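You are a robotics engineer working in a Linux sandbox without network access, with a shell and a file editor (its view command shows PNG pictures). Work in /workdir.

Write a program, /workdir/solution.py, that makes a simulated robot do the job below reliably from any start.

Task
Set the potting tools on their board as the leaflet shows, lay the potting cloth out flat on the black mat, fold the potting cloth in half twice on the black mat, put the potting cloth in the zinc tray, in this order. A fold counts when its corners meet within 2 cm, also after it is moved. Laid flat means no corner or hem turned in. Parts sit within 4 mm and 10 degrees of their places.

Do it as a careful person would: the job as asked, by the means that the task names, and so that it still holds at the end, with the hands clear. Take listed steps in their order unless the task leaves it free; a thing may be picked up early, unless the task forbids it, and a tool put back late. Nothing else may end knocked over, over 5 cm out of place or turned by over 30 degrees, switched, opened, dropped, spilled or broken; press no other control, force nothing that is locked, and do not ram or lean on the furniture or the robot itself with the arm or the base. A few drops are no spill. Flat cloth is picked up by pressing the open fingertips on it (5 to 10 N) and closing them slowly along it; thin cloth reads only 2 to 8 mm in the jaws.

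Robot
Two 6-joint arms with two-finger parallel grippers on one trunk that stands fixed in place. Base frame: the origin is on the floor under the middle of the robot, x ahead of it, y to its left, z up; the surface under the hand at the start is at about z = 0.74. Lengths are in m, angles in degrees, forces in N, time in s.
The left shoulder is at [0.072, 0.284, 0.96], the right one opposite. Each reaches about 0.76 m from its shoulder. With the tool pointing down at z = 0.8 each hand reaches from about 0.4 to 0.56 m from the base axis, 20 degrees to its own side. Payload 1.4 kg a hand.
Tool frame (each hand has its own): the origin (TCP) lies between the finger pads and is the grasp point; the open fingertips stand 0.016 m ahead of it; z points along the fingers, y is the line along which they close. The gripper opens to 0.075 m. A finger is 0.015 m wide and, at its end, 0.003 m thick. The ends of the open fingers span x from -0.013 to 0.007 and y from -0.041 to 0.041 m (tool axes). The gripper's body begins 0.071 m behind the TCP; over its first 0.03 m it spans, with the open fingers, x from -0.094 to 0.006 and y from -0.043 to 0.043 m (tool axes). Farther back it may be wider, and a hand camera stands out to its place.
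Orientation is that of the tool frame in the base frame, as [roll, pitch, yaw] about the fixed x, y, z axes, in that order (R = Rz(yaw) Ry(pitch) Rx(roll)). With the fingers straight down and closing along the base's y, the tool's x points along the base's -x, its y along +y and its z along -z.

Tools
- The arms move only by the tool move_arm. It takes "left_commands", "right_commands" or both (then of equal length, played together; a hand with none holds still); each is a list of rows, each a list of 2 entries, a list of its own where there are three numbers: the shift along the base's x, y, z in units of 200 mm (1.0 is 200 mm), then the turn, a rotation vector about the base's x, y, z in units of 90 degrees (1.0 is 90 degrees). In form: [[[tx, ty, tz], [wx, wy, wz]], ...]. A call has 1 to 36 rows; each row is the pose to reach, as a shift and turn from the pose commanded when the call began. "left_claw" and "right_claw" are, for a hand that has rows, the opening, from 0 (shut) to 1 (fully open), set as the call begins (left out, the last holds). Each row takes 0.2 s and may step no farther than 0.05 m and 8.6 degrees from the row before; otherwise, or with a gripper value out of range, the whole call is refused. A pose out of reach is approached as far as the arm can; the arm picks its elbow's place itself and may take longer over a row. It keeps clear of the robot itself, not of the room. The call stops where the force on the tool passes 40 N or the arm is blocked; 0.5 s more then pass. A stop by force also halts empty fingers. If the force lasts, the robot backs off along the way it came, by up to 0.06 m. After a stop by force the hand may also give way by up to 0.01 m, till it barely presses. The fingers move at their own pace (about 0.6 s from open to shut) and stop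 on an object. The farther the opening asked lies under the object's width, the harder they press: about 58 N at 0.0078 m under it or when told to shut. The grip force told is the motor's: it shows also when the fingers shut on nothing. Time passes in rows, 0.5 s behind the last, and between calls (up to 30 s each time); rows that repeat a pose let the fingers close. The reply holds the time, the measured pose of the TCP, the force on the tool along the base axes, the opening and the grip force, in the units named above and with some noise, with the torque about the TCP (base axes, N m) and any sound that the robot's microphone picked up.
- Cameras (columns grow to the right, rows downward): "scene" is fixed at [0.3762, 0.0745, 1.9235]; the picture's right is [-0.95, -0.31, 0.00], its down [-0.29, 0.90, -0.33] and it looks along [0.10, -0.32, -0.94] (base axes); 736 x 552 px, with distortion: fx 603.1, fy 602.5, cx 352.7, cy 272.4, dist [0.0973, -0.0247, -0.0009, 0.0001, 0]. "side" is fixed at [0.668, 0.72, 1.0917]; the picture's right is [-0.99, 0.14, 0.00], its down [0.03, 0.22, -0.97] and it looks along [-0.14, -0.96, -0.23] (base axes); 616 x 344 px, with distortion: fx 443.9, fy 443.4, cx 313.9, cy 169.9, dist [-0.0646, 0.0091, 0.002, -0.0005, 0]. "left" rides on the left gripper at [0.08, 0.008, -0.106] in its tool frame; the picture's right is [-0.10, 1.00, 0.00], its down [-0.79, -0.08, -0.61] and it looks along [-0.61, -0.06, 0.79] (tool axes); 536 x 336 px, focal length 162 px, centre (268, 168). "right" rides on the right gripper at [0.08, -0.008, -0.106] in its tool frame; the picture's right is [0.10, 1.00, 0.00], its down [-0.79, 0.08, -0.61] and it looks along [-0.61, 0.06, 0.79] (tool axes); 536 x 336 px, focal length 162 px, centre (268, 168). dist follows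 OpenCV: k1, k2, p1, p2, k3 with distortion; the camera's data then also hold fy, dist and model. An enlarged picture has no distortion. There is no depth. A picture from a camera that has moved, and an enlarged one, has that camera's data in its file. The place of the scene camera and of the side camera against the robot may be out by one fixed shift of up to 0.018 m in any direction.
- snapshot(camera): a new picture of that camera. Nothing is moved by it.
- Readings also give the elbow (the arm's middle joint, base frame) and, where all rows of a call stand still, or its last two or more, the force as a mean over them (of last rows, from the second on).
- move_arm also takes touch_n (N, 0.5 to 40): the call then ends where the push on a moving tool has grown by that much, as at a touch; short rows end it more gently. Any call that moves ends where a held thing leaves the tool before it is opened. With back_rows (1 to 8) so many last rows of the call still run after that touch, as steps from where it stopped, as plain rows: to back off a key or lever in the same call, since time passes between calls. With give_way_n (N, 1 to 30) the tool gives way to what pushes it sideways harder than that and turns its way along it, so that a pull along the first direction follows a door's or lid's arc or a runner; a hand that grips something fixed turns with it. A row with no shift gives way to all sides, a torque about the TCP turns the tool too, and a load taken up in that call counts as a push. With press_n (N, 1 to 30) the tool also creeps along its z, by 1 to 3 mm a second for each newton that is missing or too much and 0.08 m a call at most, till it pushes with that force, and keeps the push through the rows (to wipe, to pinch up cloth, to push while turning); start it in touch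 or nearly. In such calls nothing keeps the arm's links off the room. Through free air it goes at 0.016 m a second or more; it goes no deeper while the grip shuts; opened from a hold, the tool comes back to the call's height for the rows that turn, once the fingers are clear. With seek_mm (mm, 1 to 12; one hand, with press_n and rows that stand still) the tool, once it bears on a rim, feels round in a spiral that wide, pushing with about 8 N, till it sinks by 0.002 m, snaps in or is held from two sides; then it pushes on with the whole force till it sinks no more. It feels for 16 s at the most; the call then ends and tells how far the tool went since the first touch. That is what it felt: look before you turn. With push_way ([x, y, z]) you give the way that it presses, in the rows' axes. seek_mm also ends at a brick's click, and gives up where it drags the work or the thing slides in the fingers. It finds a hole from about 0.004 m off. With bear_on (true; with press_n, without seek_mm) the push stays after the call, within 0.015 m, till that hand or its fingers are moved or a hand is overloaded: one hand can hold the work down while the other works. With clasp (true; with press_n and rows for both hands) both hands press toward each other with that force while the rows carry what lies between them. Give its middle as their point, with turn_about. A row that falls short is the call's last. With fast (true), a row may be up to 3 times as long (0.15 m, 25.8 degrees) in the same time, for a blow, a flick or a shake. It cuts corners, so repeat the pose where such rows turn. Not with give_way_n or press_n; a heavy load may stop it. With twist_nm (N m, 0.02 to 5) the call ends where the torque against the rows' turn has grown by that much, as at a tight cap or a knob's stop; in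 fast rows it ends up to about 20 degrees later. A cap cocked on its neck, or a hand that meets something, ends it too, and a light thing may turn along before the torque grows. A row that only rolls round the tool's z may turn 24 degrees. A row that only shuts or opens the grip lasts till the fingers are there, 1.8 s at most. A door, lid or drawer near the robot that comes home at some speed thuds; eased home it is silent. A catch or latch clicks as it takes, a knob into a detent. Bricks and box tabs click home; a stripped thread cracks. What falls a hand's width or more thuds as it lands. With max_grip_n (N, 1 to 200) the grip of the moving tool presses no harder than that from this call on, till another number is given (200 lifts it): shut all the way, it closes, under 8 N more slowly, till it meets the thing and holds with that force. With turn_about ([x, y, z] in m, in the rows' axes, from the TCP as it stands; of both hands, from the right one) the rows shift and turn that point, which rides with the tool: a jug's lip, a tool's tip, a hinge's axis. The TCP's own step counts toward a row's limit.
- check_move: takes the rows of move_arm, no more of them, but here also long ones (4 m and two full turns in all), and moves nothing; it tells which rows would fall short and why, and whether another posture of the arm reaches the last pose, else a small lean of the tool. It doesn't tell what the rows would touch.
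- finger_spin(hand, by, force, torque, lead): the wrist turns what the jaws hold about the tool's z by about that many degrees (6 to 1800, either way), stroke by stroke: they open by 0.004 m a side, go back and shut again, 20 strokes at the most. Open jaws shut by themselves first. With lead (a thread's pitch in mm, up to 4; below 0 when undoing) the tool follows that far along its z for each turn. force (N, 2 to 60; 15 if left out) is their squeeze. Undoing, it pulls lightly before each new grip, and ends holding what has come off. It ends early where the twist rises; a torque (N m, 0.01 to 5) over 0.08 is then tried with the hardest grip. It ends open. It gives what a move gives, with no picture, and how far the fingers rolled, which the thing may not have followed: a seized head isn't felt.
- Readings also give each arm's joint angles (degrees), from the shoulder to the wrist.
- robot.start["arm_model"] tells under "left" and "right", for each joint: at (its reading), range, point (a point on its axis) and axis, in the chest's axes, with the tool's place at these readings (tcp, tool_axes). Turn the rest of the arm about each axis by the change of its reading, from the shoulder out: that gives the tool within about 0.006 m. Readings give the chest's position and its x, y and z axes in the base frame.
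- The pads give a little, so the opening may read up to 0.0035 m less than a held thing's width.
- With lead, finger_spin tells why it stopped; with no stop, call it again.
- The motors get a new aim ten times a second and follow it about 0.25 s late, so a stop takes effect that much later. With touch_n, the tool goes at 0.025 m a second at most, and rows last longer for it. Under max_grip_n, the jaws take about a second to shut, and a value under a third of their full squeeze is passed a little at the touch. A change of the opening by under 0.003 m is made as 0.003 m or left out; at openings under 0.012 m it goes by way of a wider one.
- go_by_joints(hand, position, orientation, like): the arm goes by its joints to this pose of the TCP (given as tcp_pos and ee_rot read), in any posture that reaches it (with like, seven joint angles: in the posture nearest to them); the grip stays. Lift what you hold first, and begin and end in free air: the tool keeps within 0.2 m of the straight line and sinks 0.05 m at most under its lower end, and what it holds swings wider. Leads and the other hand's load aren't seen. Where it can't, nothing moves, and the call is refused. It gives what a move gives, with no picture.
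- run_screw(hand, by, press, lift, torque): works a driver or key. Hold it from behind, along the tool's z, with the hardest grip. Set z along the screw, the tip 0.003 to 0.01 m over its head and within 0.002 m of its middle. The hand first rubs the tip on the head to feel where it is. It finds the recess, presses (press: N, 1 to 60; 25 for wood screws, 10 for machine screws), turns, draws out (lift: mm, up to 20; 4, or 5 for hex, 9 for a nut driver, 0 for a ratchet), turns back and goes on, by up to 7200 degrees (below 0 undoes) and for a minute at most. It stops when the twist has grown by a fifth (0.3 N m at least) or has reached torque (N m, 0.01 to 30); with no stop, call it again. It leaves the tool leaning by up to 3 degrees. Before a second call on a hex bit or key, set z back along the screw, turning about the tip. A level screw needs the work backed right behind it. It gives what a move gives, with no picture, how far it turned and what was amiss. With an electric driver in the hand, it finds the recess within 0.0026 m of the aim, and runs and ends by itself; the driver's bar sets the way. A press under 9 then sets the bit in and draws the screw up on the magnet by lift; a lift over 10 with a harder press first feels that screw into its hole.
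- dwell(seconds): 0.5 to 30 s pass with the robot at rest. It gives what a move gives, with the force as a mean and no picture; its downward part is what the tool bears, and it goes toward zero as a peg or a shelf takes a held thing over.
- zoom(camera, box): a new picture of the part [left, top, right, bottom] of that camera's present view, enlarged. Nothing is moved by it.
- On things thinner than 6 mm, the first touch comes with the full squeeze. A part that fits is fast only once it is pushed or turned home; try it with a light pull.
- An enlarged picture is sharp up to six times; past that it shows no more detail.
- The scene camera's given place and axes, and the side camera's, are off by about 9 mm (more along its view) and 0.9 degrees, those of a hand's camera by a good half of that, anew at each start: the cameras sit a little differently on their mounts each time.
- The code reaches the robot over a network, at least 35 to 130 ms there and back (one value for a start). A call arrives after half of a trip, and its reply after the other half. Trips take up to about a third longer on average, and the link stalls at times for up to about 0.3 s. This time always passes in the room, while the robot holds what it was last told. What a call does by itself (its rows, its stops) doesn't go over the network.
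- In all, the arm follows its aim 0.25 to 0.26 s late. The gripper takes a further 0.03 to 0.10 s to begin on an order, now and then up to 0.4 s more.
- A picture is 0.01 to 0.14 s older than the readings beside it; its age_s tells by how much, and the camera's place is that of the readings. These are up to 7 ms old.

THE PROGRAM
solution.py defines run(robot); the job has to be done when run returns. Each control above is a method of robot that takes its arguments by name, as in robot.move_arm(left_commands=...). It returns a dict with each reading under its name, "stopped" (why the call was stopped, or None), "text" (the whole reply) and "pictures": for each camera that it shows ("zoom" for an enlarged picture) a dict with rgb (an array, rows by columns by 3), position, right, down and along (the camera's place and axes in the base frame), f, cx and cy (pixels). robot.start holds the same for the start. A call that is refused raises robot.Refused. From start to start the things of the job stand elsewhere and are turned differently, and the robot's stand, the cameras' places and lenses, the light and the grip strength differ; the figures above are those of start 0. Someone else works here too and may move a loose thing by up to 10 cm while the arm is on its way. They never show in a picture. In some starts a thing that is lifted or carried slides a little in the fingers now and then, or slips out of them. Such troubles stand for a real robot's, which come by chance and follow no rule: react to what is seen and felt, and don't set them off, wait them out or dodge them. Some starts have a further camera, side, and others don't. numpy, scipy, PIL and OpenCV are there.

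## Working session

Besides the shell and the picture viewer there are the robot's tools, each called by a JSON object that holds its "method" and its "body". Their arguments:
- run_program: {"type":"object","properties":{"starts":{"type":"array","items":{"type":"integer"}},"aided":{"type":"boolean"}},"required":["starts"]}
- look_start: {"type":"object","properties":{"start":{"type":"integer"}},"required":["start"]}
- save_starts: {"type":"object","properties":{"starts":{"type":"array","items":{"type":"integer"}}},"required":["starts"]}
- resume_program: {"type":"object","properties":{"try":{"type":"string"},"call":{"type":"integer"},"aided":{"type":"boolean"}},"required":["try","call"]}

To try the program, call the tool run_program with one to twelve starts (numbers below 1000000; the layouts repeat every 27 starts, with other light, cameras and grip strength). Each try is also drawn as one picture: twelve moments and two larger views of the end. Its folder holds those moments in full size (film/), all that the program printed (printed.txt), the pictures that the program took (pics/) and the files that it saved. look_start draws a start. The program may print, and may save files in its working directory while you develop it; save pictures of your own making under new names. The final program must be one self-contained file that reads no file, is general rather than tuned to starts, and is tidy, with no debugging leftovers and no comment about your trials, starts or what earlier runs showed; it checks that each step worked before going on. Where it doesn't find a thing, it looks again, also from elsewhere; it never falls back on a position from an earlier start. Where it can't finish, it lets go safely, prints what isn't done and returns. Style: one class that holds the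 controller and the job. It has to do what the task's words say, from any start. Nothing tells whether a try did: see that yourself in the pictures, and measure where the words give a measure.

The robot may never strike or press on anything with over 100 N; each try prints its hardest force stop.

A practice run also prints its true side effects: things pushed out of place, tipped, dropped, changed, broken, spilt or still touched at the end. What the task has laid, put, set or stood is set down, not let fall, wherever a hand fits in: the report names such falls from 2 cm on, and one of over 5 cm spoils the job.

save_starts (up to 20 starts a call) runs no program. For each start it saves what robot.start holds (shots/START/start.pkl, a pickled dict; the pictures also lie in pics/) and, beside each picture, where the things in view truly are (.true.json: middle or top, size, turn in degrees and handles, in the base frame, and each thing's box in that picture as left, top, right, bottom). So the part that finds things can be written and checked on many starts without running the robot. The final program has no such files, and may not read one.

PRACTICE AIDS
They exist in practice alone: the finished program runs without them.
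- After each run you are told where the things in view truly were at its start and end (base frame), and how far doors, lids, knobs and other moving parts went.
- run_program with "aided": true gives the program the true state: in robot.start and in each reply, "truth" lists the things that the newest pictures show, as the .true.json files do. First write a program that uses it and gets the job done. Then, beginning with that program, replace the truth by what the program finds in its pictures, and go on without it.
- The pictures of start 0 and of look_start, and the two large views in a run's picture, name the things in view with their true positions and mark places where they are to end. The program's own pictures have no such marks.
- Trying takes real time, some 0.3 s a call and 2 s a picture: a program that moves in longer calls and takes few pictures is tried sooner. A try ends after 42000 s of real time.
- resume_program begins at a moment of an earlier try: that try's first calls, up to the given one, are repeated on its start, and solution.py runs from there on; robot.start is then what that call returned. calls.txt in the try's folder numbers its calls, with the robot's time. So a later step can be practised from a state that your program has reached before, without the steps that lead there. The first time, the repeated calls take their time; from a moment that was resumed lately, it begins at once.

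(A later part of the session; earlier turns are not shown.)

```bash
cd /workdir && wc -l src/*.py && cat src/p_cloth.py
```

```text
   211 src/a_geom.py
   256 src/b_vision.py
   107 src/c_body.py
   102 src/d_space.py
   212 src/e_cloth_vision.py
   320 src/f_items.py
   288 src/g_arms.py
   175 src/h_plan.py
   455 src/k_items.py
   194 src/m_room.py
   426 src/p_cloth.py
   257 src/q_fold.py
    36 src/r_job.py
  3039 total

    # ------------------------------------------------------------ handling the cloth

    def look_at_cloth(self, name="scene", near=None, half=0.36):
        """The cloth as a camera shows it round the mat or round a place, or None."""
        grid = lift_to(plan_points(self.mat[:2, 3] if near is None else near, half), MAT_Z + 0.002)
        cam = self.zoom_on(name, grid[::len(grid) - 1, ::len(grid) - 1].reshape(-1, 3))
        hidden = cam.covered.astype(np.uint8)
        paint_hull(hidden, cam, apply(self.board, box_corners([0, 0, -0.01], [*BOARD_HALF + 0.003, 0.011])))
        for part in [s for parts in self.item_solids().values() for s in parts]:
            paint_hull(hidden, cam, apply(part.T, box_corners([0, 0, 0], part.half + part.radius * np.array([1, 1, 0]))))
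        pixels = project(cam, grid)
        tones, unknown = sample(cam.tones, pixels), (sample(hidden, pixels) > 0) | ~in_view(cam, pixels)
        unknown[[0, -1]] = unknown[:, [0, -1]] = True
        unknown |= apply(inverse(self.table_frame()), grid)[..., 0] < -MAT_HALF[0] - 0.012
        on_mat = (np.abs(apply(inverse(self.mat), grid)[..., :2]) < MAT_HALF).all(2)
        bare = on_mat & ~unknown & (tones[..., 0] - tones[..., 1] < 0.13)
        if bare.sum() > 2000:
            tones[..., :2] -= np.median(tones[bare], 0)[:2] - 0.02
        view = cloth_view(grid[0, 0, :2], tones, unknown, near)
        if view: view.rgb = sample(cam.rgb, pixels); view.tones = tones; view.unk = unknown  # DEV
        return view

    def pinch_options(self, hand, point, along, gap, play=0.2, moves=(), height=MAT_Z):
        """Tool poses that set both fingertips on the mat, closing about along a heading, and can go on by these moves; and their costs."""
        options = [(off, hand_axes(along + off + side, lean)) for off in np.unique([-play, 0, play])
                   for side in (-math.pi / 2, math.pi / 2) for lean in np.radians(np.arange(-28, 41, 4))]
        T = tip_poses(np.array([R for _, R in options]), lift_to(point, height))
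        slack, room = self.pose_quality(hand, T, gap, skip=("table", OTHER[hand]))
        for move in [pose(p=0.05 * UP), *moves]:
            slack = np.minimum(slack, self.angles_for(hand, move @ T)[1])
        return T, (3 * np.abs([off for off, _ in options]) + 4 * (1 + T[:, 2, 2]) + 4 * np.maximum(0.25 - slack, 0)
                   + 60 * np.maximum(0.025 - room, 0) + 50 * ((slack < 0.03) | (room < 0.006)))

    def pinch_pose(self, hand, point, along, gap, play=0.2):
        T, cost = self.pinch_options(hand, point, along, gap, play)
        return T[cost.argmin()], float(cost.min())

    def pinch_pair(self, points, along, gap):
        """Poses for both hands to pinch at their points side by side, and their cost."""
        (A, a), (B, b) = (self.pinch_options(h, points[h], along, gap, 0.0) for h in HANDS)
        i, k = np.nonzero(a[:, None] + b < 50)
        if not len(i):
            return None, math.inf
        cost = a[i] + b[k] + 2 * crowding(self.arms_apart({"left": A[i], "right": B[k]}, gap))
        return {"left": A[i[cost.argmin()]], "right": B[k[cost.argmin()]]}, float(cost.min())

    def work_jaws(self, hands, gap, rows=1, **options):
        """Sets the opening while the arms keep their aim."""
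        call = {}
        for h in hands:
            call[h + "_commands"], call[h + "_claw"] = [[[0, 0, 0], [0, 0, 0]]] * rows, min(1.0, gap / FULL_GAP)
        self.reading = self.robot.move_arm(**call, **options)
        for h in hands:
            self.aim_lost[h] = bool(self.aim_lost[h] or self.reading["stopped"] or "press_n" in options)

    def push(self, hands, force):
        """Options of a move that keep the fingertips pressed straight down."""
        return {"press_n": force, "push_way": unit(sum(unit(give(h, self.motor_angles(h))[1]) for h in hands)).tolist()}

    def touch_down(self, poses, gap, force, within=0.01):
        """Sets the open fingertips of one or both hands on the cloth, this near their places along the closing line, and presses."""
        aims = dict(poses)
        for _ in range(3):
            self.follow({h: [shifted(T, z * UP) for z in (0.027, 0.02, 0.014)] for h, T in aims.items()}, 0.025)
            for h, T in aims.items():
                self.settle(h, shifted(T, 0.014 * UP), 0.0015, 2)
            self.follow({h: [shifted(T, 0.001 * UP)] for h, T in aims.items()}, 0.006, free=False, still=1)
            misses = {h: (self.tip(h) - apply(poses[h], FINGERTIP)) * [1, 1, 0] for h in aims}
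            aims = {h: shifted(T, -0.7 * misses[h]) for h, T in aims.items() if abs(misses[h] @ T[:3, 1]) > within}
            if not aims:
                break
            log('   again', {h: np.round(misses[h] * 1e3, 1) for h in aims})  # DEV
        self.trail = [{h: self.tip(h) for h in poses}]  # DEV
        angles = {h: self.angles_for(h, shifted(self.where(h), np.clip(T[2, 3] - 0.001 - self.where(h)[2, 3], -0.004, 0) * UP))[0] for h, T in poses.items()}
        self.play({h: [q + force * give(h, q)[0]] for h, q in angles.items()})
        self.work_jaws(poses, gap, 2, **self.push(poses, force))
        self.trail.append({h: self.tip(h) for h in poses})  # DEV

    def pinch(self, poses, gap, lift=0.025, within=0.01):
        """Presses the open fingertips on the cloth and shuts them slowly; tells whether they hold cloth."""
        self.touch_down(poses, gap, 7, within)
        for grip in (6, 25):
            self.work_jaws(poses, 0, max_grip_n=grip, **self.push(poses, 7))
        self.trail.append({h: self.tip(h) for h in poses})  # DEV
        self.follow({h: [shifted(self.where(h), lift * UP)] for h in poses}, 0.015)
        for h, T in poses.items(): log('   pinch', h, 'lean', round(np.degrees(np.arccos(-T[2, 2]))), self.gap(h), np.round((np.array([t[h] for t in self.trail]) - apply(T, FINGERTIP)) * 1e3).astype(int).tolist())  # DEV
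        return all(map(self.holds_cloth, poses))

    def stroke(self, hand, T, by, gap, swing=0.0):
        """Presses the fingertips on the cloth and draws it along the mat, turning it as well."""
        self.travel(hand, shifted(T, 0.05 * UP), gap, still=0)
        self.touch_down({hand: T}, gap, 3)
        start, by, count = self.where(hand), lift_to(by, 0.0), math.ceil(max(norm(by) / 0.01 + 0.4, abs(swing) / 0.07))
        parts = np.arange(1, count + 1) / count
        path = tip_poses(np.array([turn(s * swing * UP) @ start[:3, :3] for s in parts]), self.tip(hand) + np.outer(parts, by + STROKE_LAG * unit(by)))
        self.aim[hand] = self.motor_angles(hand)
        self.play({hand: list(self.angles_for(hand, path)[0])}, **self.push([hand], 3))
        self.trail.append({hand: self.tip(hand)})  # DEV
        self.follow({hand: [shifted(self.where(hand), 0.05 * UP)]}, 0.02, still=0)
        log('   stroke', hand, np.round(by * 1e3), round(np.degrees(swing)), np.round((np.array([t[hand] for t in self.trail]) - apply(T, FINGERTIP)) * 1e3).astype(int).tolist())  # DEV

    def holds_cloth(self, hand):
        return 0.001 < self.gap(hand) < 0.03

    def cloth_shift(self, hand, view, point):
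        """How far the cloth round a point lies from where a view showed it, as a hand's camera sees it; None if it is not that cloth."""
        near = self.look_at_cloth(hand, point, 0.06)
        if near is None:
            return None
        known = (near.unknown == 0).astype(np.float32)
        wider = plan_sample(view, view.red, plan_points(point, 0.082))
        scores = np.nan_to_num(cv2.matchTemplate(wider, near.red, cv2.TM_CCOEFF_NORMED, mask=known), posinf=0, neginf=0)
        scores = cv2.resize(scores, None, fx=4, fy=4, interpolation=cv2.INTER_CUBIC)
        shift = 0.022 - ((np.array(cv2.minMaxLoc(scores)[3]) + 0.5) / 4 - 0.5) * PLAN_STEP
        log('   shift', hand, np.round(shift * 1e3, 1), '%.2f' % scores.max(), 'known %.2f' % known.mean()); dev_near(self, near, view, point)  # DEV
        return shift if scores.max() > 0.6 and np.abs(shift).max() < 0.021 else None

    def let_go(self, hands, gap=0.04):
        self.work_jaws(hands, gap)
        self.follow({h: [shifted(self.where(h), 0.07 * UP)] for h in hands}, 0.025, still=0)

    def stretch(self, longest):
        """Draws the hands apart until the cloth between them is taut; gives the length that it has between them."""
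        poses = {h: self.where(h) for h in HANDS}
        span = self.tip("left") - self.tip("right")
        wanted = reached = norm(span)
        while wanted < longest and wanted - reached < 0.02 and all(map(self.holds_cloth, HANDS)):
            wanted += 0.03
            self.follow({h: [shifted(poses[h], SIDE[h] * unit(span) * (wanted - norm(span)) / 2)] for h in HANDS}, 0.02, free=False)
            reached = norm(self.tip("left") - self.tip("right"))
        log('   stretch %.3f -> %.3f %.3f' % (norm(span), wanted, reached), self.gap('left'), self.gap('right'))  # DEV
        return reached - 0.6 * (wanted - reached)

    # ------------------------------------------------------------ laying the cloth down

    def ground_costs(self):
        """A map of how unfit each place round the mat is for the cloth, and one of the room that a hand has there."""
        grid = box_grid(self.mat[:2, 3], (0.6, 0.6), 0.01, MAT_Z + 0.008)
        parts = self.furniture()
        tall = [s for group in self.item_solids().values() for s in group if s.half[2] > 0.015]

        def away(solids, z=0.0):
            return np.min([distance_to(s, grid + z * UP) for s in solids] + [np.ones(len(grid))], 0)

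        def within(distance, margin):
            return np.clip(1 - distance / margin, 0, 1)

        off_mat, tray = distance_to(solid(self.mat, (*MAT_HALF, 0.1)), grid), [solid(self.tray, (*TRAY_HALF, TRAY_RIM))]
        platform = away([solid(pose(p=PLATFORM[0]), PLATFORM[1] + [0, 0, 0.1])])
        front = apply(inverse(self.table_frame()), grid)[:, 0] + MAT_HALF[0] + 0.012
        cost = (np.clip(off_mat / 0.015 + 0.5, 0, 1) + 8 * np.maximum(off_mat, 0) + 6 * within(away(tray), 0.015)
                + 15 * within(away(parts["board"]), 0.02) + 15 * within(away(tall), 0.06) + 6 * within(platform, 0.02)
                + 6 * within(away(parts["leaflet"], 0.03), 0.02) + 4 * within(front, 0.01))
        room = np.min([away(tray + parts["board"]), away(tall) - 0.03, platform - 0.02, front + 0.01], 0)
        return NS(origin=grid[0, :2], cost=cost.reshape(121, 121), room=room.reshape(121, 121))

    def lay_options(self, hands, span, outline, drag):
        """Places to lay the cloth, best first. The hands end a span apart; outline(s) is the cloth's half width s behind them."""
        ground = self.ground_costs()

        behind, widths = np.array(outline).T
        s = np.linspace(behind[0], behind[-1], 13)
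        shape = np.array([(-b, w * k) for b, w in zip(s, np.interp(s, behind, widths)) for k in np.linspace(-1, 1, 13)])
        trail = shape[-13:] - [drag, 0]
        middles = box_grid(self.mat[:2, 3], (0.15, 0.15), 0.01)[:, :2]
        options = []
        for way in heading(self.mat[:, 0]) + np.radians(np.arange(0, 360, 10)):
            m = direction(way)
            axes, fronts = np.array([m, across(m)]), middles + m * behind[-1] / 2
            common = (map_value(ground, ground.cost, fronts[:, None] + shape @ axes).mean(1)
                      + 0.04 * map_value(ground, ground.cost, fronts[:, None] + trail @ axes).mean(1)
                      + 0.1 * np.linalg.norm(middles - self.mat[:2, 3], axis=1))
            for side in (1, -1) if len(hands) == 2 else (0,):
                if side * m[0] < -0.2:
                    continue
                cost, ends = common + 0.1 * (1 - side * m[0]) * abs(side), {}
                for h in hands:
                    ends[h] = fronts + side * SIDE[h] * across(m) * span / 2
                    last, first = (np.linalg.norm(p - SHOULDER[h][:2], axis=1) for p in (ends[h], ends[h] - m * behind[-1]))
                    cost = cost + (4 * np.maximum(last - 0.63, 0) + 20 * np.maximum(last - 0.68, 0) + 6 * np.maximum(0.2 - last, 0)
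                                   + 3 * np.maximum(first - 0.63, 0) + 20 * np.maximum(first - 0.72, 0) + 6 * np.maximum(0.19 - first, 0)
                                   + 12 * np.maximum(0.03 - map_value(ground, ground.room, ends[h]), 0))
                k = cost.argmin()
                options.append(NS(cost=float(cost[k]), way=m, side=side, ends={h: ends[h][k] for h in hands}))
        return sorted(options, key=lambda o: o.cost)

    def lay_route(self, end, way, length, drag, ground=MAT_Z):
        """Where a hand goes to trail hanging cloth of this length onto the ground and to end at a place."""
        steps = [(-length - drag - 0.015, length + 0.035), (-length - drag, length - 0.02), (-length + 0.02, length - 0.04),
                 (-0.025, 0.025), (0.0, 0.005)]
        return [np.r_[end + s * way, ground + z] for s, z in steps]

    def lay_down(self, options, length, grips):
        """Takes the hanging cloth to the first place that the arms can serve and lays it there; gives that place."""
        starts = {h: self.where(h) for h in grips}
        for option, drag in [(o, d) for o in options[:4] for d in (0.07, 0.035, 0.0)] + [(o, 0.0) for o in options[4:12]]:
            routes = {h: self.lay_route(option.ends[h], option.way, length, drag) for h in grips}
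            if any(distance_to(solid(pose(p=PLATFORM[0]), PLATFORM[1] + [0, 0, 1]), r[0]) < 0.025 for r in routes.values()):
                continue
            axes = {h: [turn([0, 0, heading(-option.way) - grips[h].inward]) @ grips[h].axes] * 5 for h in grips}
            plans, cost = self.plan_routes(starts, routes, axes)
            if cost < 50:
                log('   lay', 'way %.0f' % np.degrees(heading(option.way)), 'cost %.2f %.1f' % (option.cost, cost), 'drag', drag, 'len %.2f' % length, list(option.ends.values()))  # DEV
                self.follow(plans, 0.03, free=False)
                return option
        return None

    # ------------------------------------------------------------ spreading the cloth

    def edge_grip(self, hand, spots, k):
        """A pinch at one of the spots, closing along the edge."""
        T, effort = self.pinch_pose(hand, spots.points[k], heading(spots.along[k]), PINCH_GAP)
        return NS(point=spots.points[k], inside=across(spots.along[k]), hem=spots.hem[k], pose=T, axes=T[:3, :3], effort=effort)

    def choose_grips(self, view, trailing, rng, noise, both=True):
        """The two spots of the outline that are most worth holding, each with its hand; or else one spot, by the heap's longest tail."""
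        spots = edge_spots(view)
        count = len(spots.hem)
        worth = spots.worth + ndimage.gaussian_filter1d(rng.normal(0, 5 * noise, count), 7, mode="wrap")
        worth += 0 if trailing is None else np.clip(3 * (spots.points - view.middle) @ trailing, -0.25, 0.1)
        left, right = (worth - 0.15 * np.repeat([self.edge_grip(h, spots, (k + 1) % count).effort for k in range(0, count, 3)], 3)[:count]
                       for h in HANDS)
        span, (run, sure) = spots.points[:, None] - spots.points, shared_hem(spots)
        length = np.linalg.norm(span, axis=2) + 1e-9
        score = (left[:, None] + right + sure * np.interp(run, [0.1, 0.19, 0.235, 0.28], [0.3, 1.5, 1.6, 0]) + 2.5 * np.minimum(length, 0.28)
                 - 8 * np.maximum(0.17 - length, 0) - 0.35 * (1 - span[..., 1] / length) - 50 * ((span[..., 1] < -0.3 * length) | (length < 0.11)))
        for _ in range(25 * both):
            i, k = np.unravel_index(score.argmax(), score.shape)
            if score[i, k] < (2 if view.share < HEAP_SHARE else -1):
                break
            grips = {"left": self.edge_grip("left", spots, i), "right": self.edge_grip("right", spots, k)}
            if max(g.effort for g in grips.values()) < 50 and self.arms_apart({h: grips[h].pose[None] for h in HANDS}, PINCH_GAP).min() > 0.035:
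                for grip in grips.values():
                    grip.shared = sure[i, k] > 0.5
                log('   pair score %.2f worth %.2f %.2f sure %.1f run %.3f len %.3f' % (score[i, k], spots.worth[i], spots.worth[k], sure[i, k], run[i, k], length[i, k]), [round(g.effort, 1) for g in grips.values()])  # DEV
                return grips
            score[np.ix_(length[i] < 0.016, length[k] < 0.016)] = -math.inf
        core = view.origin + PLAN_STEP * np.array(cv2.minMaxLoc(view.depth)[3])
        tail = spots.edge[np.linalg.norm(spots.edge - core, axis=1).argmax()]
        by_tail = 1.5 * np.exp(-((np.linalg.norm(spots.points - tail, axis=1) - CORNER_ROOM - 0.005) / 0.02) ** 2)
        hand, rated = max(zip(HANDS, (left + by_tail, right + by_tail)), key=lambda r: r[1].max())
        grip = self.edge_grip(hand, spots, rated.argmax())
        return {hand: grip} if grip.effort < 50 else None

    def grip_anew(self, hand, grip, camera):
        """The grip at about the same place as a camera shows the cloth now, or None."""
        view = self.look_at_cloth(camera, grip.point, 0.13)
        if view is None:
            return None
        spots = edge_spots(view)
        off = np.linalg.norm(spots.points - grip.point, axis=1)
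        k = np.argmax(spots.worth - (off / 0.03) ** 2 + across(spots.along) @ grip.inside)
        again = self.edge_grip(hand, spots, k)
        log('   moved', hand, camera, np.round((again.point - grip.point) * 1e3), 'hem %.1f worth %.1f' % (again.hem, spots.worth[k]))  # DEV
        return NS(**{**vars(grip), **vars(again)}) if off[k] < 0.045 and spots.worth[k] > -1.5 and again.effort < 50 else None

    def take_edge(self, hand, grip):
        """Looks at a spot of the edge once more and pinches it; gives the grip that holds, or None."""
        for attempt in range(3):
            seen = self.grip_anew(hand, grip, "scene")
            if seen is None:
                self.travel(hand, shifted(grip.pose, 0.1 * UP), PINCH_GAP)
                seen = self.grip_anew(hand, grip, hand)
            if seen is None:
                break
            grip, gap = seen, PINCH_GAP + 0.005 * attempt
            T = shifted(grip.pose, lift_to(0.006 * attempt * grip.inside, 0.0))
            self.travel(hand, shifted(T, 0.07 * UP), gap, still=0)
            dev_pinch(self, hand, T)  # DEV
            if self.pinch({hand: T}, gap):
                return grip
            self.let_go([hand], PINCH_GAP)
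        return None

    def lay_from_one_hand(self, hand, grip):
        """Draws the cloth over the mat with the one hand that holds it."""
        grip.inward = heading(self.mat[:2, 3] - self.tip(hand)[:2])
        self.carry({hand: [np.r_[(self.tip(hand)[:2] + self.mat[:2, 3]) / 2, max(self.tip(hand)[2], MAT_Z + 0.25)]]})
        return self.lay_down(self.lay_options([hand], 0.0, [(0.0, 0.03), (0.34, 0.14)], 0.07), 0.36, {hand: grip})

    def lay_from_both_hands(self, view, held):
        """Lifts the cloth, draws it taut and lays it down, if it can with the side that lay up still up."""
        span, middle = held["left"].point - held["right"].point, (held["left"].point + held["right"].point) / 2
        body = (view.middle - middle) @ across(unit(span))
        width = norm(self.tip("left") - self.tip("right"))
        first = self.lay_options(HANDS, 0.22, [(-0.01, 0.185), (0.36, 0.185)], 0.07)[0]
        line = first.ends["left"] - first.ends["right"]
        over = (first.ends["left"] + first.ends["right"]) / 2 - 0.18 * first.way
        up = {h: np.r_[self.tip(h)[:2] + 0.3 * (view.middle - middle), MAT_Z + 0.16] for h in HANDS}
        high = {h: np.r_[over + SIDE[h] * unit(line) * max(width, min(width + 0.04, 0.2)) / 2, MAT_Z + 0.41] for h in HANDS}
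        swing = turn([0, 0, wrap(heading(line) - heading(span))])
        if not self.carry({h: [up[h], high[h]] for h in HANDS}, {h: [held[h].axes, swing @ held[h].axes] for h in HANDS}):
            log('   NO LIFT')  # DEV
            return None
        width = self.stretch(0.47)
        if not all(map(self.holds_cloth, HANDS)):
            return None
        dev_hang(self)  # DEV
        length = CLOTH_SIDE - HEM_INSET if held["left"].shared else float(np.interp(width, [0.25, 0.4], [0.39, 0.3]))
        outline = [(-0.012, max(width / 2 + 0.04, 0.165)), (length, 0.185)]
        options = sorted(self.lay_options(HANDS, width, outline, 0.07), key=lambda o: o.cost + 0.6 * (o.side * body < -0.05))
        log('   flip', round(body, 3), options[0].side)  # DEV
        for side in (options[0].side, -options[0].side):
            for h in HANDS:
                held[h].inward = heading(span) + side * math.pi / 2
            laid = self.lay_down([o for o in options if o.side == side], length, held)
            if laid:
                return laid
        return None

    def put_down(self, gap=0.04):
        """Brings whatever cloth the hands still hold down to the mat, and lets go."""
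        hands = [h for h in HANDS if self.gap(h) < 0.03 and np.abs(self.motor_angles(h) - PARKED).max() > 0.1]
        for _ in range(3):
            high = [h for h in hands if self.holds_cloth(h) and self.tip(h)[2] > MAT_Z + 0.03]
            if high:
                inward = self.mat[:2, 3] - np.mean([self.tip(h)[:2] for h in high], 0)
                log('   put down', high)  # DEV
                any(self.carry({h: [np.r_[self.tip(h)[:2] + s * inward, MAT_Z + 0.015]] for h in high}, free=False) for s in (0.7, 1.0, 0.3, 0.0))
        if hands:
            self.let_go(hands, gap)

    def spread_once(self, view, grips):
        """Takes the cloth by its edge, with both hands or one, and lays it down anew; gives the way that its free side trails."""
        held = {}
        for hand in sorted(grips, key=lambda h: -grips[h].hem):
            grip = self.take_edge(hand, grips[hand])
            if grip is not None:
                held[hand] = grip
                if len(held) < len(grips):
                    self.carry({hand: [self.tip(hand) + lift_to(0.015 * unit(grips[OTHER[hand]].point - grip.point), 0.0)]}, still=0)
        laid = self.lay_from_both_hands(view, held) if len(held) == 2 else None
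        holding = [h for h in held if self.holds_cloth(h)]
        if len(holding) == 1 and (self.tip(holding[0])[2] > MAT_Z + 0.08 or view.share < 0.5 or len(grips) == 1):
            self.work_jaws([OTHER[holding[0]]], PINCH_GAP)
            self.park([OTHER[holding[0]]])
            laid = self.lay_from_one_hand(holding[0], held[holding[0]])
        self.put_down()
        return laid and -laid.way

    # ------------------------------------------------------------ smoothing the cloth

    def cloth_in_sight(self):
        """The cloth, wherever it lies on the table, as the scene camera shows it or else a hand's; or None."""
        self.park()
        self.track_furniture(self.picture("scene"))
        looks = [("scene", middle) for middle in (None, *apply(self.table_frame(), [[0, 0.4, 0], [0, -0.4, 0]])[:, :2])]
        for camera, middle in itertools.chain(looks, ((hand, None) for hand in self.lookouts())):
            view = self.look_at_cloth(camera, middle)
            if view is not None and view.share > 0.08:
                return view
        return None

    def best_square(self, corners):
        """The corners of the nearest good place on the mat for the outspread cloth."""
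        ground, middle = self.ground_costs(), corners.mean(0)
        yaw = heading(sum(direction(heading(c - middle) - k * math.pi / 2) for k, c in enumerate(corners)))
        middles, options = box_grid(self.mat[:2, 3], (0.08, 0.08), 0.008)[:, :2], []
        for swing in np.radians(np.arange(-44, 45, 4)):
            cost = (8 * self.footprint_costs(ground, middles, direction(yaw + swing + math.pi / 4), (CLOTH_SIDE / 2 + 0.01,) * 2)
                    + np.linalg.norm(middles - middle, axis=1) + 0.2 * abs(swing) + 4 * np.maximum(middles[:, 0] - 0.5, 0))
            options.append((cost.min(), middles[cost.argmin()], yaw + swing))
        _, middle, yaw = min(options, key=lambda o: o[0])
        return np.array([middle + CLOTH_SIDE / math.sqrt(2) * direction(yaw + k * math.pi / 2) for k in range(4)])

    def draw_cloth(self, point, by, swing=0.0, gap=STROKE_GAP, height=MAT_Z):
        """Strokes the cloth from a point by a shift and a turn, with the hand that is best for it; tells whether one could."""
        options, moves = [], [flat_pose(*point + s * by, 0.0, s * swing) @ pose(p=-lift_to(point, 0.0)) for s in (0.5, 1.0)]
        for hand, off in itertools.product(HANDS, (0.0, 0.4, -0.4, 0.8, -0.8, 1.2, -1.2)):
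            T, cost = self.pinch_options(hand, point, heading(point - SHOULDER[hand][:2]) + math.pi / 2 + off, gap, 0.0, moves, height)
            _, room = self.pose_quality(hand, np.array(moves) @ T[cost.argmin()], gap, ("table", OTHER[hand]))
            options.append((cost.min() + 0.1 * abs(off) + norm(point - SHOULDER[hand][:2]) + 50 * (room.min() < 0.006), hand, T[cost.argmin()]))
        cost, hand, T = min(options, key=lambda o: o[0])
        if cost < 50:
            self.stroke(hand, T, by, gap, swing)
        return cost < 50

    def smooth(self, view):
        """Strokes the cloth outward at its corners until it lies square on the mat; gives the last view and whether it does."""
        worn, least = np.zeros(4), []
        for _ in range(14):
            state = squareness(view)
            goal = self.best_square(state.corners)
            order = np.argsort([heading(turn(-heading(self.mat[:, 0]) * UP)[:2, :2] @ (c - state.middle)) for c in state.corners])
            astray = np.linalg.norm(goal - state.corners, axis=1).max()
            dev_smooth(self, view, state, astray)  # DEV
            least.append(min(least[-1:] + [max(state.flaw, 0.4 * astray)]))
            if least[-1] < FLAT_FLAW and max(state.flaw, 0.4 * astray) < FLAT_FLAW:
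                return view, True
            if view.share < 0.8 or (len(least) > 5 and least[-1] > least[-6] - 0.002):
                break
            out = np.array([unit(c - goal.mean(0)) for c in goal])
            hidden = np.maximum(state.missing, np.maximum(state.notches, np.roll(state.notches, 1)))
            short = np.maximum(state.short, 0)
            need = (np.roll(hidden, 2) + 0.5 * hidden + 0.4 * np.maximum(state.slack, 0) + 0.3 * (short + np.roll(short, 1))
                    + 0.5 * ((goal - state.corners) * out).sum(1))
            for k in np.argsort(-(need + 0.01) * 0.45 ** worn[np.argsort(order)]):
                by = goal[k] - state.corners[k] + out[k] * min(0.008 + 1.5 * hidden[k - 2], 0.05)
                outward = float(np.clip(by @ out[k], 0.016, 0.08))
                by = outward * out[k] + np.clip(by @ across(out[k]), -outward, outward) * across(out[k])
                point = state.corners[k] - out[k] * (0.036 + state.missing[k])
                if self.draw_cloth(point, by):
                    worn = 0.7 * worn + (order == k)
                    break
            view = self.cloth_in_sight()
            if view is None:
                break
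        return view, view is not None and squareness(view).flaw < 1.4 * FLAT_FLAW

    def lay_flat(self):
        """Lays the cloth out until it lies flat on the mat; gives the view of it, or None."""
        rng, trailing, failed, self.heap = np.random.default_rng(int(self.reading["clock"])), None, 0, []
        for _ in range(14):
            view = self.cloth_in_sight()
            if view is not None and view.share > 0.85 and squareness(view).flaw < 0.07:
                view, flat = self.smooth(view)
                if flat:
                    return view
            if view is None:
                continue
            grips = self.choose_grips(view, trailing, rng, 0.03 + 0.25 * failed, failed < 3)
            dev_round(self, view, grips)  # DEV
            trailing = self.spread_once(view, grips) if grips else None
            failed = (failed + 1) % 4 if trailing is None else 0
        return None
```

```bash
cd /workdir && cat src/q_fold.py src/r_job.py
```

```text
    # ------------------------------------------------------------ folding

    def footprint_costs(self, ground, middles, u, half):
        """How unfit the mat is for a rectangle of cloth at these middles, with its first half size along u."""
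        shape = box_grid((0, 0), half, 0.02)[:, :2] @ np.array([u, across(u)])
        return map_value(ground, ground.cost, np.asarray(middles)[..., None, :] + shape).mean(-1)

    def crease_grips(self, view, corners, sides, insets):
        """The ways for two hands to pinch a crease that runs from the middle of one of these sides to the opposite one."""
        halves, grips = (corners + np.roll(corners, -1, 0)) / 2, []
        for k in sides:
            u = unit(halves[k] - halves[k - 2])
            left, right = inset_point(view, halves[k], -u, insets[k]), inset_point(view, halves[k - 2], u, insets[k - 2])
            poses, cost = self.pinch_pair({"left": left, "right": right}, heading(across(u)), FOLD_GAP)
            grips.append(NS(u=u, middle=(left + right) / 2, reach=norm(left - right) / 2, poses=poses, cost=cost))
        return [grip for grip in grips if grip.cost < 50]

    def fold_places(self, grips, sequel):
        """Where cloth that hangs from its crease may be laid, best first; sequel(way) rates the way that the crease comes to face."""
        ground, middles, places = self.ground_costs(), box_grid(self.mat[:2, 3], (0.14, 0.14), 0.014)[:, :2], []
        for grip, side in itertools.product(grips, (1, -1)):
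            way = side * across(grip.u)
            cost = (grip.cost + sequel(way) + 8 * self.footprint_costs(ground, middles, grip.u, (grip.reach + HEM_INSET + 0.01, HALF_SIDE / 2 + 0.015))
                    + 0.1 * map_value(ground, ground.cost, middles - way * (HALF_SIDE / 2 + FOLD_DRAG)) + np.linalg.norm(middles - grip.middle, axis=1))
            for h in HANDS:
                end = middles + SIDE[h] * grip.u * grip.reach + way * (HALF_SIDE / 2 - RIDGE)
                last, first = (np.linalg.norm(p - SHOULDER[h][:2], axis=1) for p in (end, end - way * (HALF_SIDE + FOLD_DRAG)))
                cost = cost + (8 * np.maximum(last - 0.5, 0) + 8 * np.maximum(first - 0.6, 0) + 8 * np.maximum(0.26 - np.minimum(last, first), 0)
                               + 15 * np.maximum(0.06 - map_value(ground, ground.room, end), 0))
            places += [NS(cost=float(cost[k]), grip=grip, way=way, middle=middles[k]) for k in np.argsort(cost)[[0, 8, 30, 80]]]
        return sorted(places, key=lambda place: place.cost)

    def plan_folds(self, grips, tilts, sequel):
        """Ways to lift the cloth by its crease and lay it down with the fingers so tilted, best first."""
        found = []
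        for place in self.fold_places(grips, sequel):
            grip = place.grip
            lay = [lift_to(place.middle + place.way * (HALF_SIDE / 2 - RIDGE - back), MAT_Z + height + 0.003 * tilts[-1]) for back, height in FOLD_ROUTE]
            route = np.array([lift_to(grip.middle, MAT_Z + HALF_SIDE + 0.032), *lay])
            turns = [turn(tilt * lift_to(across(place.way), 0.0)) for tilt in (0, *tilts)]
            place.plans, effort = self.plan_routes(grip.poses, {h: route + lift_to(SIDE[h] * grip.reach * grip.u, 0.0) for h in HANDS},
                                                   {h: [R @ grip.poses[h][:3, :3] for R in turns] for h in HANDS}, creased=True)
            place.parts = (grip.cost, place.cost, effort)  # DEV
            place.cost += 0.2 * effort
            found += [place] if effort < 50 else []
            if len(found) == 6:
                break
        return sorted(found, key=lambda place: place.cost)

    def to_tray(self):
        return unit(self.tray[:2, 3] - self.mat[:2, 3])

    def first_folds(self, view):
        return self.plan_folds(self.crease_grips(view, squareness(view).corners, range(4), [HEM_INSET] * 4), FIRST_TILTS, lambda way: -0.2 * way @ self.to_tray())

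    def second_folds(self, view, strip):
        return self.plan_folds(self.crease_grips(view, strip.corners, (0, 2), STRIP_INSETS), SECOND_TILTS, lambda way: -0.3 * unit(way + strip.facing) @ self.to_tray())

    def strip_places(self, strip):
        """The strip's present place and the best place on the mat for its second fold, each with its cost."""
        ground, middles = self.ground_costs(), np.vstack([strip.middle, box_grid(self.mat[:2, 3], (0.14, 0.14), 0.014)[:, :2]])
        reach, places = np.max([np.linalg.norm(middles - SHOULDER[h][:2], axis=1) for h in HANDS], 0), []
        for swing in np.radians(np.roll(np.arange(-120, 121, 10), -12)):
            facing = direction(heading(strip.facing) + swing)
            cost = (6 * self.footprint_costs(ground, middles, facing, (HALF_SIDE / 2 + 0.01, HALF_SIDE + 0.01)) + 0.25 * abs(swing)
                    + 2 * np.linalg.norm(middles - strip.middle, axis=1) - 0.3 * facing @ self.to_tray() + 5 * np.maximum(reach - 0.46, 0))
            for k in [0] * (not places) + list(np.argsort(cost)[[0, 5, 15]]):
                span = ((HALF_SIDE - sum(STRIP_INSETS)) / 2 - 0.004 * bool(places)) * facing
                grip = min(self.pinch_pair({"left": middles[k] + s * span, "right": middles[k] - s * span}, heading(across(facing)), FOLD_GAP)[1] for s in (1, -1))
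                places.append(NS(cost=cost[k] + grip, middle=middles[k], swing=swing, grip=grip))
        return places[0], min(places[1:], key=lambda place: place.cost)

    def steer_strip(self, strip, place):
        """Draws the strip by the corner, and in the way, that bring it nearest to a place."""
        ground, options, length = self.ground_costs(), [], across(strip.facing)
        for corner, angle, run in itertools.product(strip.corners, np.radians(range(0, 101, 20)), (0.025, 0.05, 0.09, 0.13)):
            out, aside = (u * np.sign(u @ (corner - strip.middle)) for u in (length, strip.facing))
            point, by = corner - 0.028 * (out + aside), run * (math.cos(angle) * out + math.sin(angle) * aside)
            corners, swing = towed(strip.corners, point, by)
            lying = self.footprint_costs(ground, corners.mean(0), direction(heading(length) + swing), (HALF_SIDE, HALF_SIDE / 2))
            cramped = max(0.03 - map_value(ground, ground.room, point + by), 0) + 0.01 * map_value(ground, ground.cost, np.array([point, point + by])).sum()
            options.append((0.3 * abs(place.swing - swing) + norm(place.middle - corners.mean(0)) + 0.15 * lying + 3 * cramped + 0.1 * run, point, by, swing))
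        return any(self.draw_cloth(*option[1:]) for option in sorted(options, key=lambda o: o[0])[:25])

    def arrange_strip(self, closed):
        """Turns and straightens the strip until both hands can take it across its middle; gives the view and the strip, or None."""
        for attempt in range(14):
            view = self.cloth_in_sight()
            strip = view and oblong(view, closed)
            if not strip or not 0.4 < view.share < 0.56:
                return None
            closed, short, (here, best) = strip.facing, CLOTH_SIDE - strip.sides[[0, 2]], self.strip_places(strip)
            flaw = max(*short, *strip.ragged[[0, 2]], 0.7 * strip.skew)
            dev_strip(self, view, strip, flaw, here, best)  # DEV
            if attempt == 13 and flaw < 0.02:
                return view, strip
            if flaw < 0.035 and (here.grip > best.grip + 1.2 or here.cost > best.cost + 0.5 + 0.15 * attempt):
                self.steer_strip(strip, best)
            elif flaw > 0.008 + 0.0004 * attempt:
                k = 2 * int(short.argmax())
                ends = sorted(((k, k + 1), (k + 1, k)), key=lambda e: (strip.corners[e[0]] - strip.corners[e[1]]) @ (strip.middle - best.middle))
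                any(self.draw_cloth(strip.corners[i] + 0.04 * unit(strip.middle - strip.corners[i]) + 0.01 * unit(strip.corners[3 - i] - strip.corners[i]),
                                    (0.015 + flaw) * unit(strip.corners[i] - strip.corners[other])) for i, other in ends)
            else:
                return view, strip
        return None

    def fold(self, view, places):
        """Pinches the crease with both hands, lifts the cloth and lays it at the first passable place; gives that place, or None."""
        for place in places:
            poses = place.grip.poses
            for hand, T in poses.items():
                if norm(self.where(hand) - shifted(T, 0.06 * UP)) > 0.1:
                    self.travel(hand, shifted(T, 0.06 * UP), FOLD_GAP, still=2)
            if self.passable({h: [T, *place.plans[h]] for h, T in poses.items()}):
                break
        else:
            return None
        dev_place(self, place)  # DEV
        shifts = {h: self.cloth_shift(h, view, apply(T, FINGERTIP)[:2]) for h, T in poses.items()}
        if any(shift is None for shift in shifts.values()):
            return None
        held = self.pinch({h: shifted(T, lift_to(shifts[h], 0.0)) for h, T in poses.items()}, FOLD_GAP, 0.012, 0.003)
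        dev_ridge(self, view, place, shifts)  # DEV
        if not held:
            self.let_go(HANDS, FOLD_GAP)
            return None
        self.follow(place.plans, 0.03, free=False)
        dev_laid(self)  # DEV
        self.release_crease(HANDS)
        return place

    def release_crease(self, hands):
        """Opens a little and draws the fingers back off the crease."""
        if max(self.tip(h)[2] for h in hands) > MAT_Z + 0.03:
            return self.put_down()
        self.work_jaws(hands, 0.016)
        back = {h: shifted(self.where(h), 0.004 * UP - 0.035 * self.where(h)[:3, 2]) for h in hands}
        return self.follow({h: [T, shifted(T, 0.05 * UP)] for h, T in back.items()}, 0.02, still=0)

    def fold_once(self):
        """Lays the cloth out flat and folds it in half; gives the way that the crease faces, or None."""
        for _ in range(4):
            view = self.lay_flat()
            if view is None:
                break
            dev_stage(self, 'flat')  # DEV
            place = self.fold(view, self.first_folds(view))
            if place:
                return place.way
        return None

    def fold_again(self, closed):
        """Folds the strip, whose crease faces this way, in half; gives the ways that both creases face, or None."""
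        dev_stage(self, 'fold1', closed)  # DEV
        for _ in range(3):
            view, strip = self.arrange_strip(closed) or (None, None)
            if strip is None:
                break
            dev_stage(self, 'strip', strip.facing)  # DEV
            closed, place = strip.facing, self.fold(view, self.second_folds(view, strip))
            if place:
                return closed, place.way
        return None

    # ------------------------------------------------------------ taking the folded cloth to the tray

    def aim_packet(self, creases):
        """Turns the folded cloth until its closed corner points at the tray; gives its view and outline, or None if it is not folded."""
        for attempt in range(5):
            view = self.cloth_in_sight()
            if view is None or not 0.19 < view.share < 0.32:
                return None
            packet = oblong(view, creases[1])
            packet.creases = across(packet.facing) * np.sign(across(packet.facing) @ creases[0]), packet.facing
            swing = wrap(heading(self.tray[:2, 3] - packet.middle) - heading(sum(packet.creases)))
            dev_packet(self, view, packet, swing)  # DEV
            if abs(swing) < 0.3 or attempt == 4:
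                break
            swing = next((s for s in np.clip(swing, -1.4, 1.4) * np.array([1, 0.6, 0.3]) if self.draw_cloth(packet.middle, np.zeros(2), s, 0.06)), 0.0)
            creases = [direction(heading(way) + swing) for way in packet.creases]
        return view, packet

    def plan_tow(self, point, along, by):
        """How one hand takes the folded cloth by its crease at a point and tows it, low, over the rim into the tray."""
        route = [*lift_to([point + 0.04 * unit(by), point + by - 0.03 * unit(by)], MAT_Z + TOW_HEIGHT), lift_to(point + by, TRAY_Z + 0.009)]
        best = NS(cost=math.inf)
        for hand in HANDS:
            poses, costs = self.pinch_options(hand, point, along, TOW_GAP, 0.0, height=MAT_Z + 0.007)
            for half in np.split(np.arange(len(poses)), 2):
                k = half[costs[half].argmin()]
                if costs[k] < min(best.cost, 50):
                    plans, cost = self.plan_routes({hand: poses[k]}, {hand: route}, creased=True)
                    if cost < 50 and costs[k] + 0.2 * cost < best.cost:
                        best = NS(cost=costs[k] + 0.2 * cost, hand=hand, pose=poses[k], plans=plans)
        return best

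    def tow(self, view, packet, aside, wary):
        """Takes the folded cloth this far from its closed corner and tows it into the tray; tells whether it was held."""
        k = int((packet.corners[1] - packet.corners[0]) @ packet.creases[0] > 0)
        apex, along, back = packet.corners[k], packet.corners[1 - k] - packet.corners[k], packet.corners[3 - k] - packet.corners[k]
        point = apex + unit(back) * max(norm(back) - HALF_SIDE + RIDGE - 0.008, 0.003) + aside * unit(along)
        by = self.tray[:2, 3] - packet.middle
        plan = self.plan_tow(point, heading(across(along)), by + 0.015 * unit(by))
        log('   tow', plan.cost, plan.cost < 50 and plan.hand, 'size', packet.sides)  # DEV
        if plan.cost >= 50:
            return False
        hand = plan.hand
        self.travel(hand, shifted(plan.pose, 0.06 * UP), TOW_GAP, still=2)
        shift = self.cloth_shift(hand, view, point)
        if shift is None and wary:
            return False
        T = plan.pose if shift is None else shifted(plan.pose, lift_to(shift / 2, 0.0))
        for goal, step in ((shifted(T, 0.035 * UP), 0.02), (T, 0.012)):
            self.follow({hand: [goal]}, step)
            self.settle(hand, goal, 0.002, 2)
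        self.work_jaws([hand], 0, 2, max_grip_n=25)
        log('   tow grip', self.gap(hand))  # DEV
        if not self.holds_cloth(hand):
            self.let_go([hand], TOW_GAP)
            return False
        self.follow(plan.plans, 0.025, free=False)
        dev_laid(self)  # DEV
        self.release_crease([hand])
        return True

    def settle_in_tray(self):
        """Slides the folded cloth off the tray's rim, square into its middle; gives the view of it once it lies inside, or None."""
        for attempt in range(4):
            self.park()
            self.track_furniture(self.picture("scene"))
            view = self.look_at_cloth("scene", self.tray[:2, 3], 0.3)
            if view is None:
                break
            margin = (TRAY_HALF - np.abs(apply(inverse(self.tray), lift_to(view.outline, TRAY_Z))[:, :2])).min()
            dev_tray(self, view, margin)  # DEV
            if margin > (0.026, 0.016, 0.008, 0.004)[attempt]:
                return view
            packet = oblong(view, self.tray[:2, 0])
            if attempt == 3 or norm(packet.middle - self.tray[:2, 3]) > 0.11:
                break
            swing = 0.8 * wrap(heading(self.tray[:, 0]) - heading(packet.facing))
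            self.draw_cloth(packet.middle, self.tray[:2, 3] - packet.middle, swing, 0.06, TRAY_Z + 0.002)
        return None

    def stow_cloth(self, creases):
        """Brings the folded cloth, whose creases face these ways, into the tray; tells whether it lies there and is still folded."""
        dev_stage(self, 'fold2', creases)  # DEV
        for attempt, aside in enumerate((0.03, 0.03, 0.045, 0.06, 0.03)):
            view, packet = self.aim_packet(creases) or (None, None)
            if packet is None:
                break
            creases, view = packet.creases, self.tow(view, packet, aside, attempt < 1) and self.settle_in_tray()
            if view:
                return 0.19 < view.share < 0.32
        return False

    # ------------------------------------------------------------ the job

    def take_bearings(self):
        """Finds mat, board and tray and measures the arms against them; tells whether it found them."""
        self.park()
        if not any(self.survey() for _ in range(3)):
            return False
        self.calibrate()
        self.review()
        return True

    def fill_board(self):
        self.clear_board()
        return self.set_tools()

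    def put_cloth_away(self):
        """Lays the cloth out, folds it twice and puts it in the tray; it begins anew where a step has not worked."""
        self.clear_tray()
        dev_stage(self, 'items')  # DEV
        for _ in range(4):
            closed = self.fold_once()
            creases = None if closed is None else self.fold_again(closed)
            if creases is not None and self.stow_cloth(creases):
                return True
        return False

    def perform(self):
        """Takes the steps in their order until one fails; gives those that are not done."""
        steps = {"finding mat, board and tray": self.take_bearings, "setting the tools on their board": self.fill_board,
                 "laying out and folding the cloth and putting it in the tray": self.put_cloth_away}
        undone = list(itertools.dropwhile(lambda name: steps[name](), steps))
        if self.homes and not self.return_furniture():
            undone.append("putting board and tray back in their places")
        self.park()
        return undone
```

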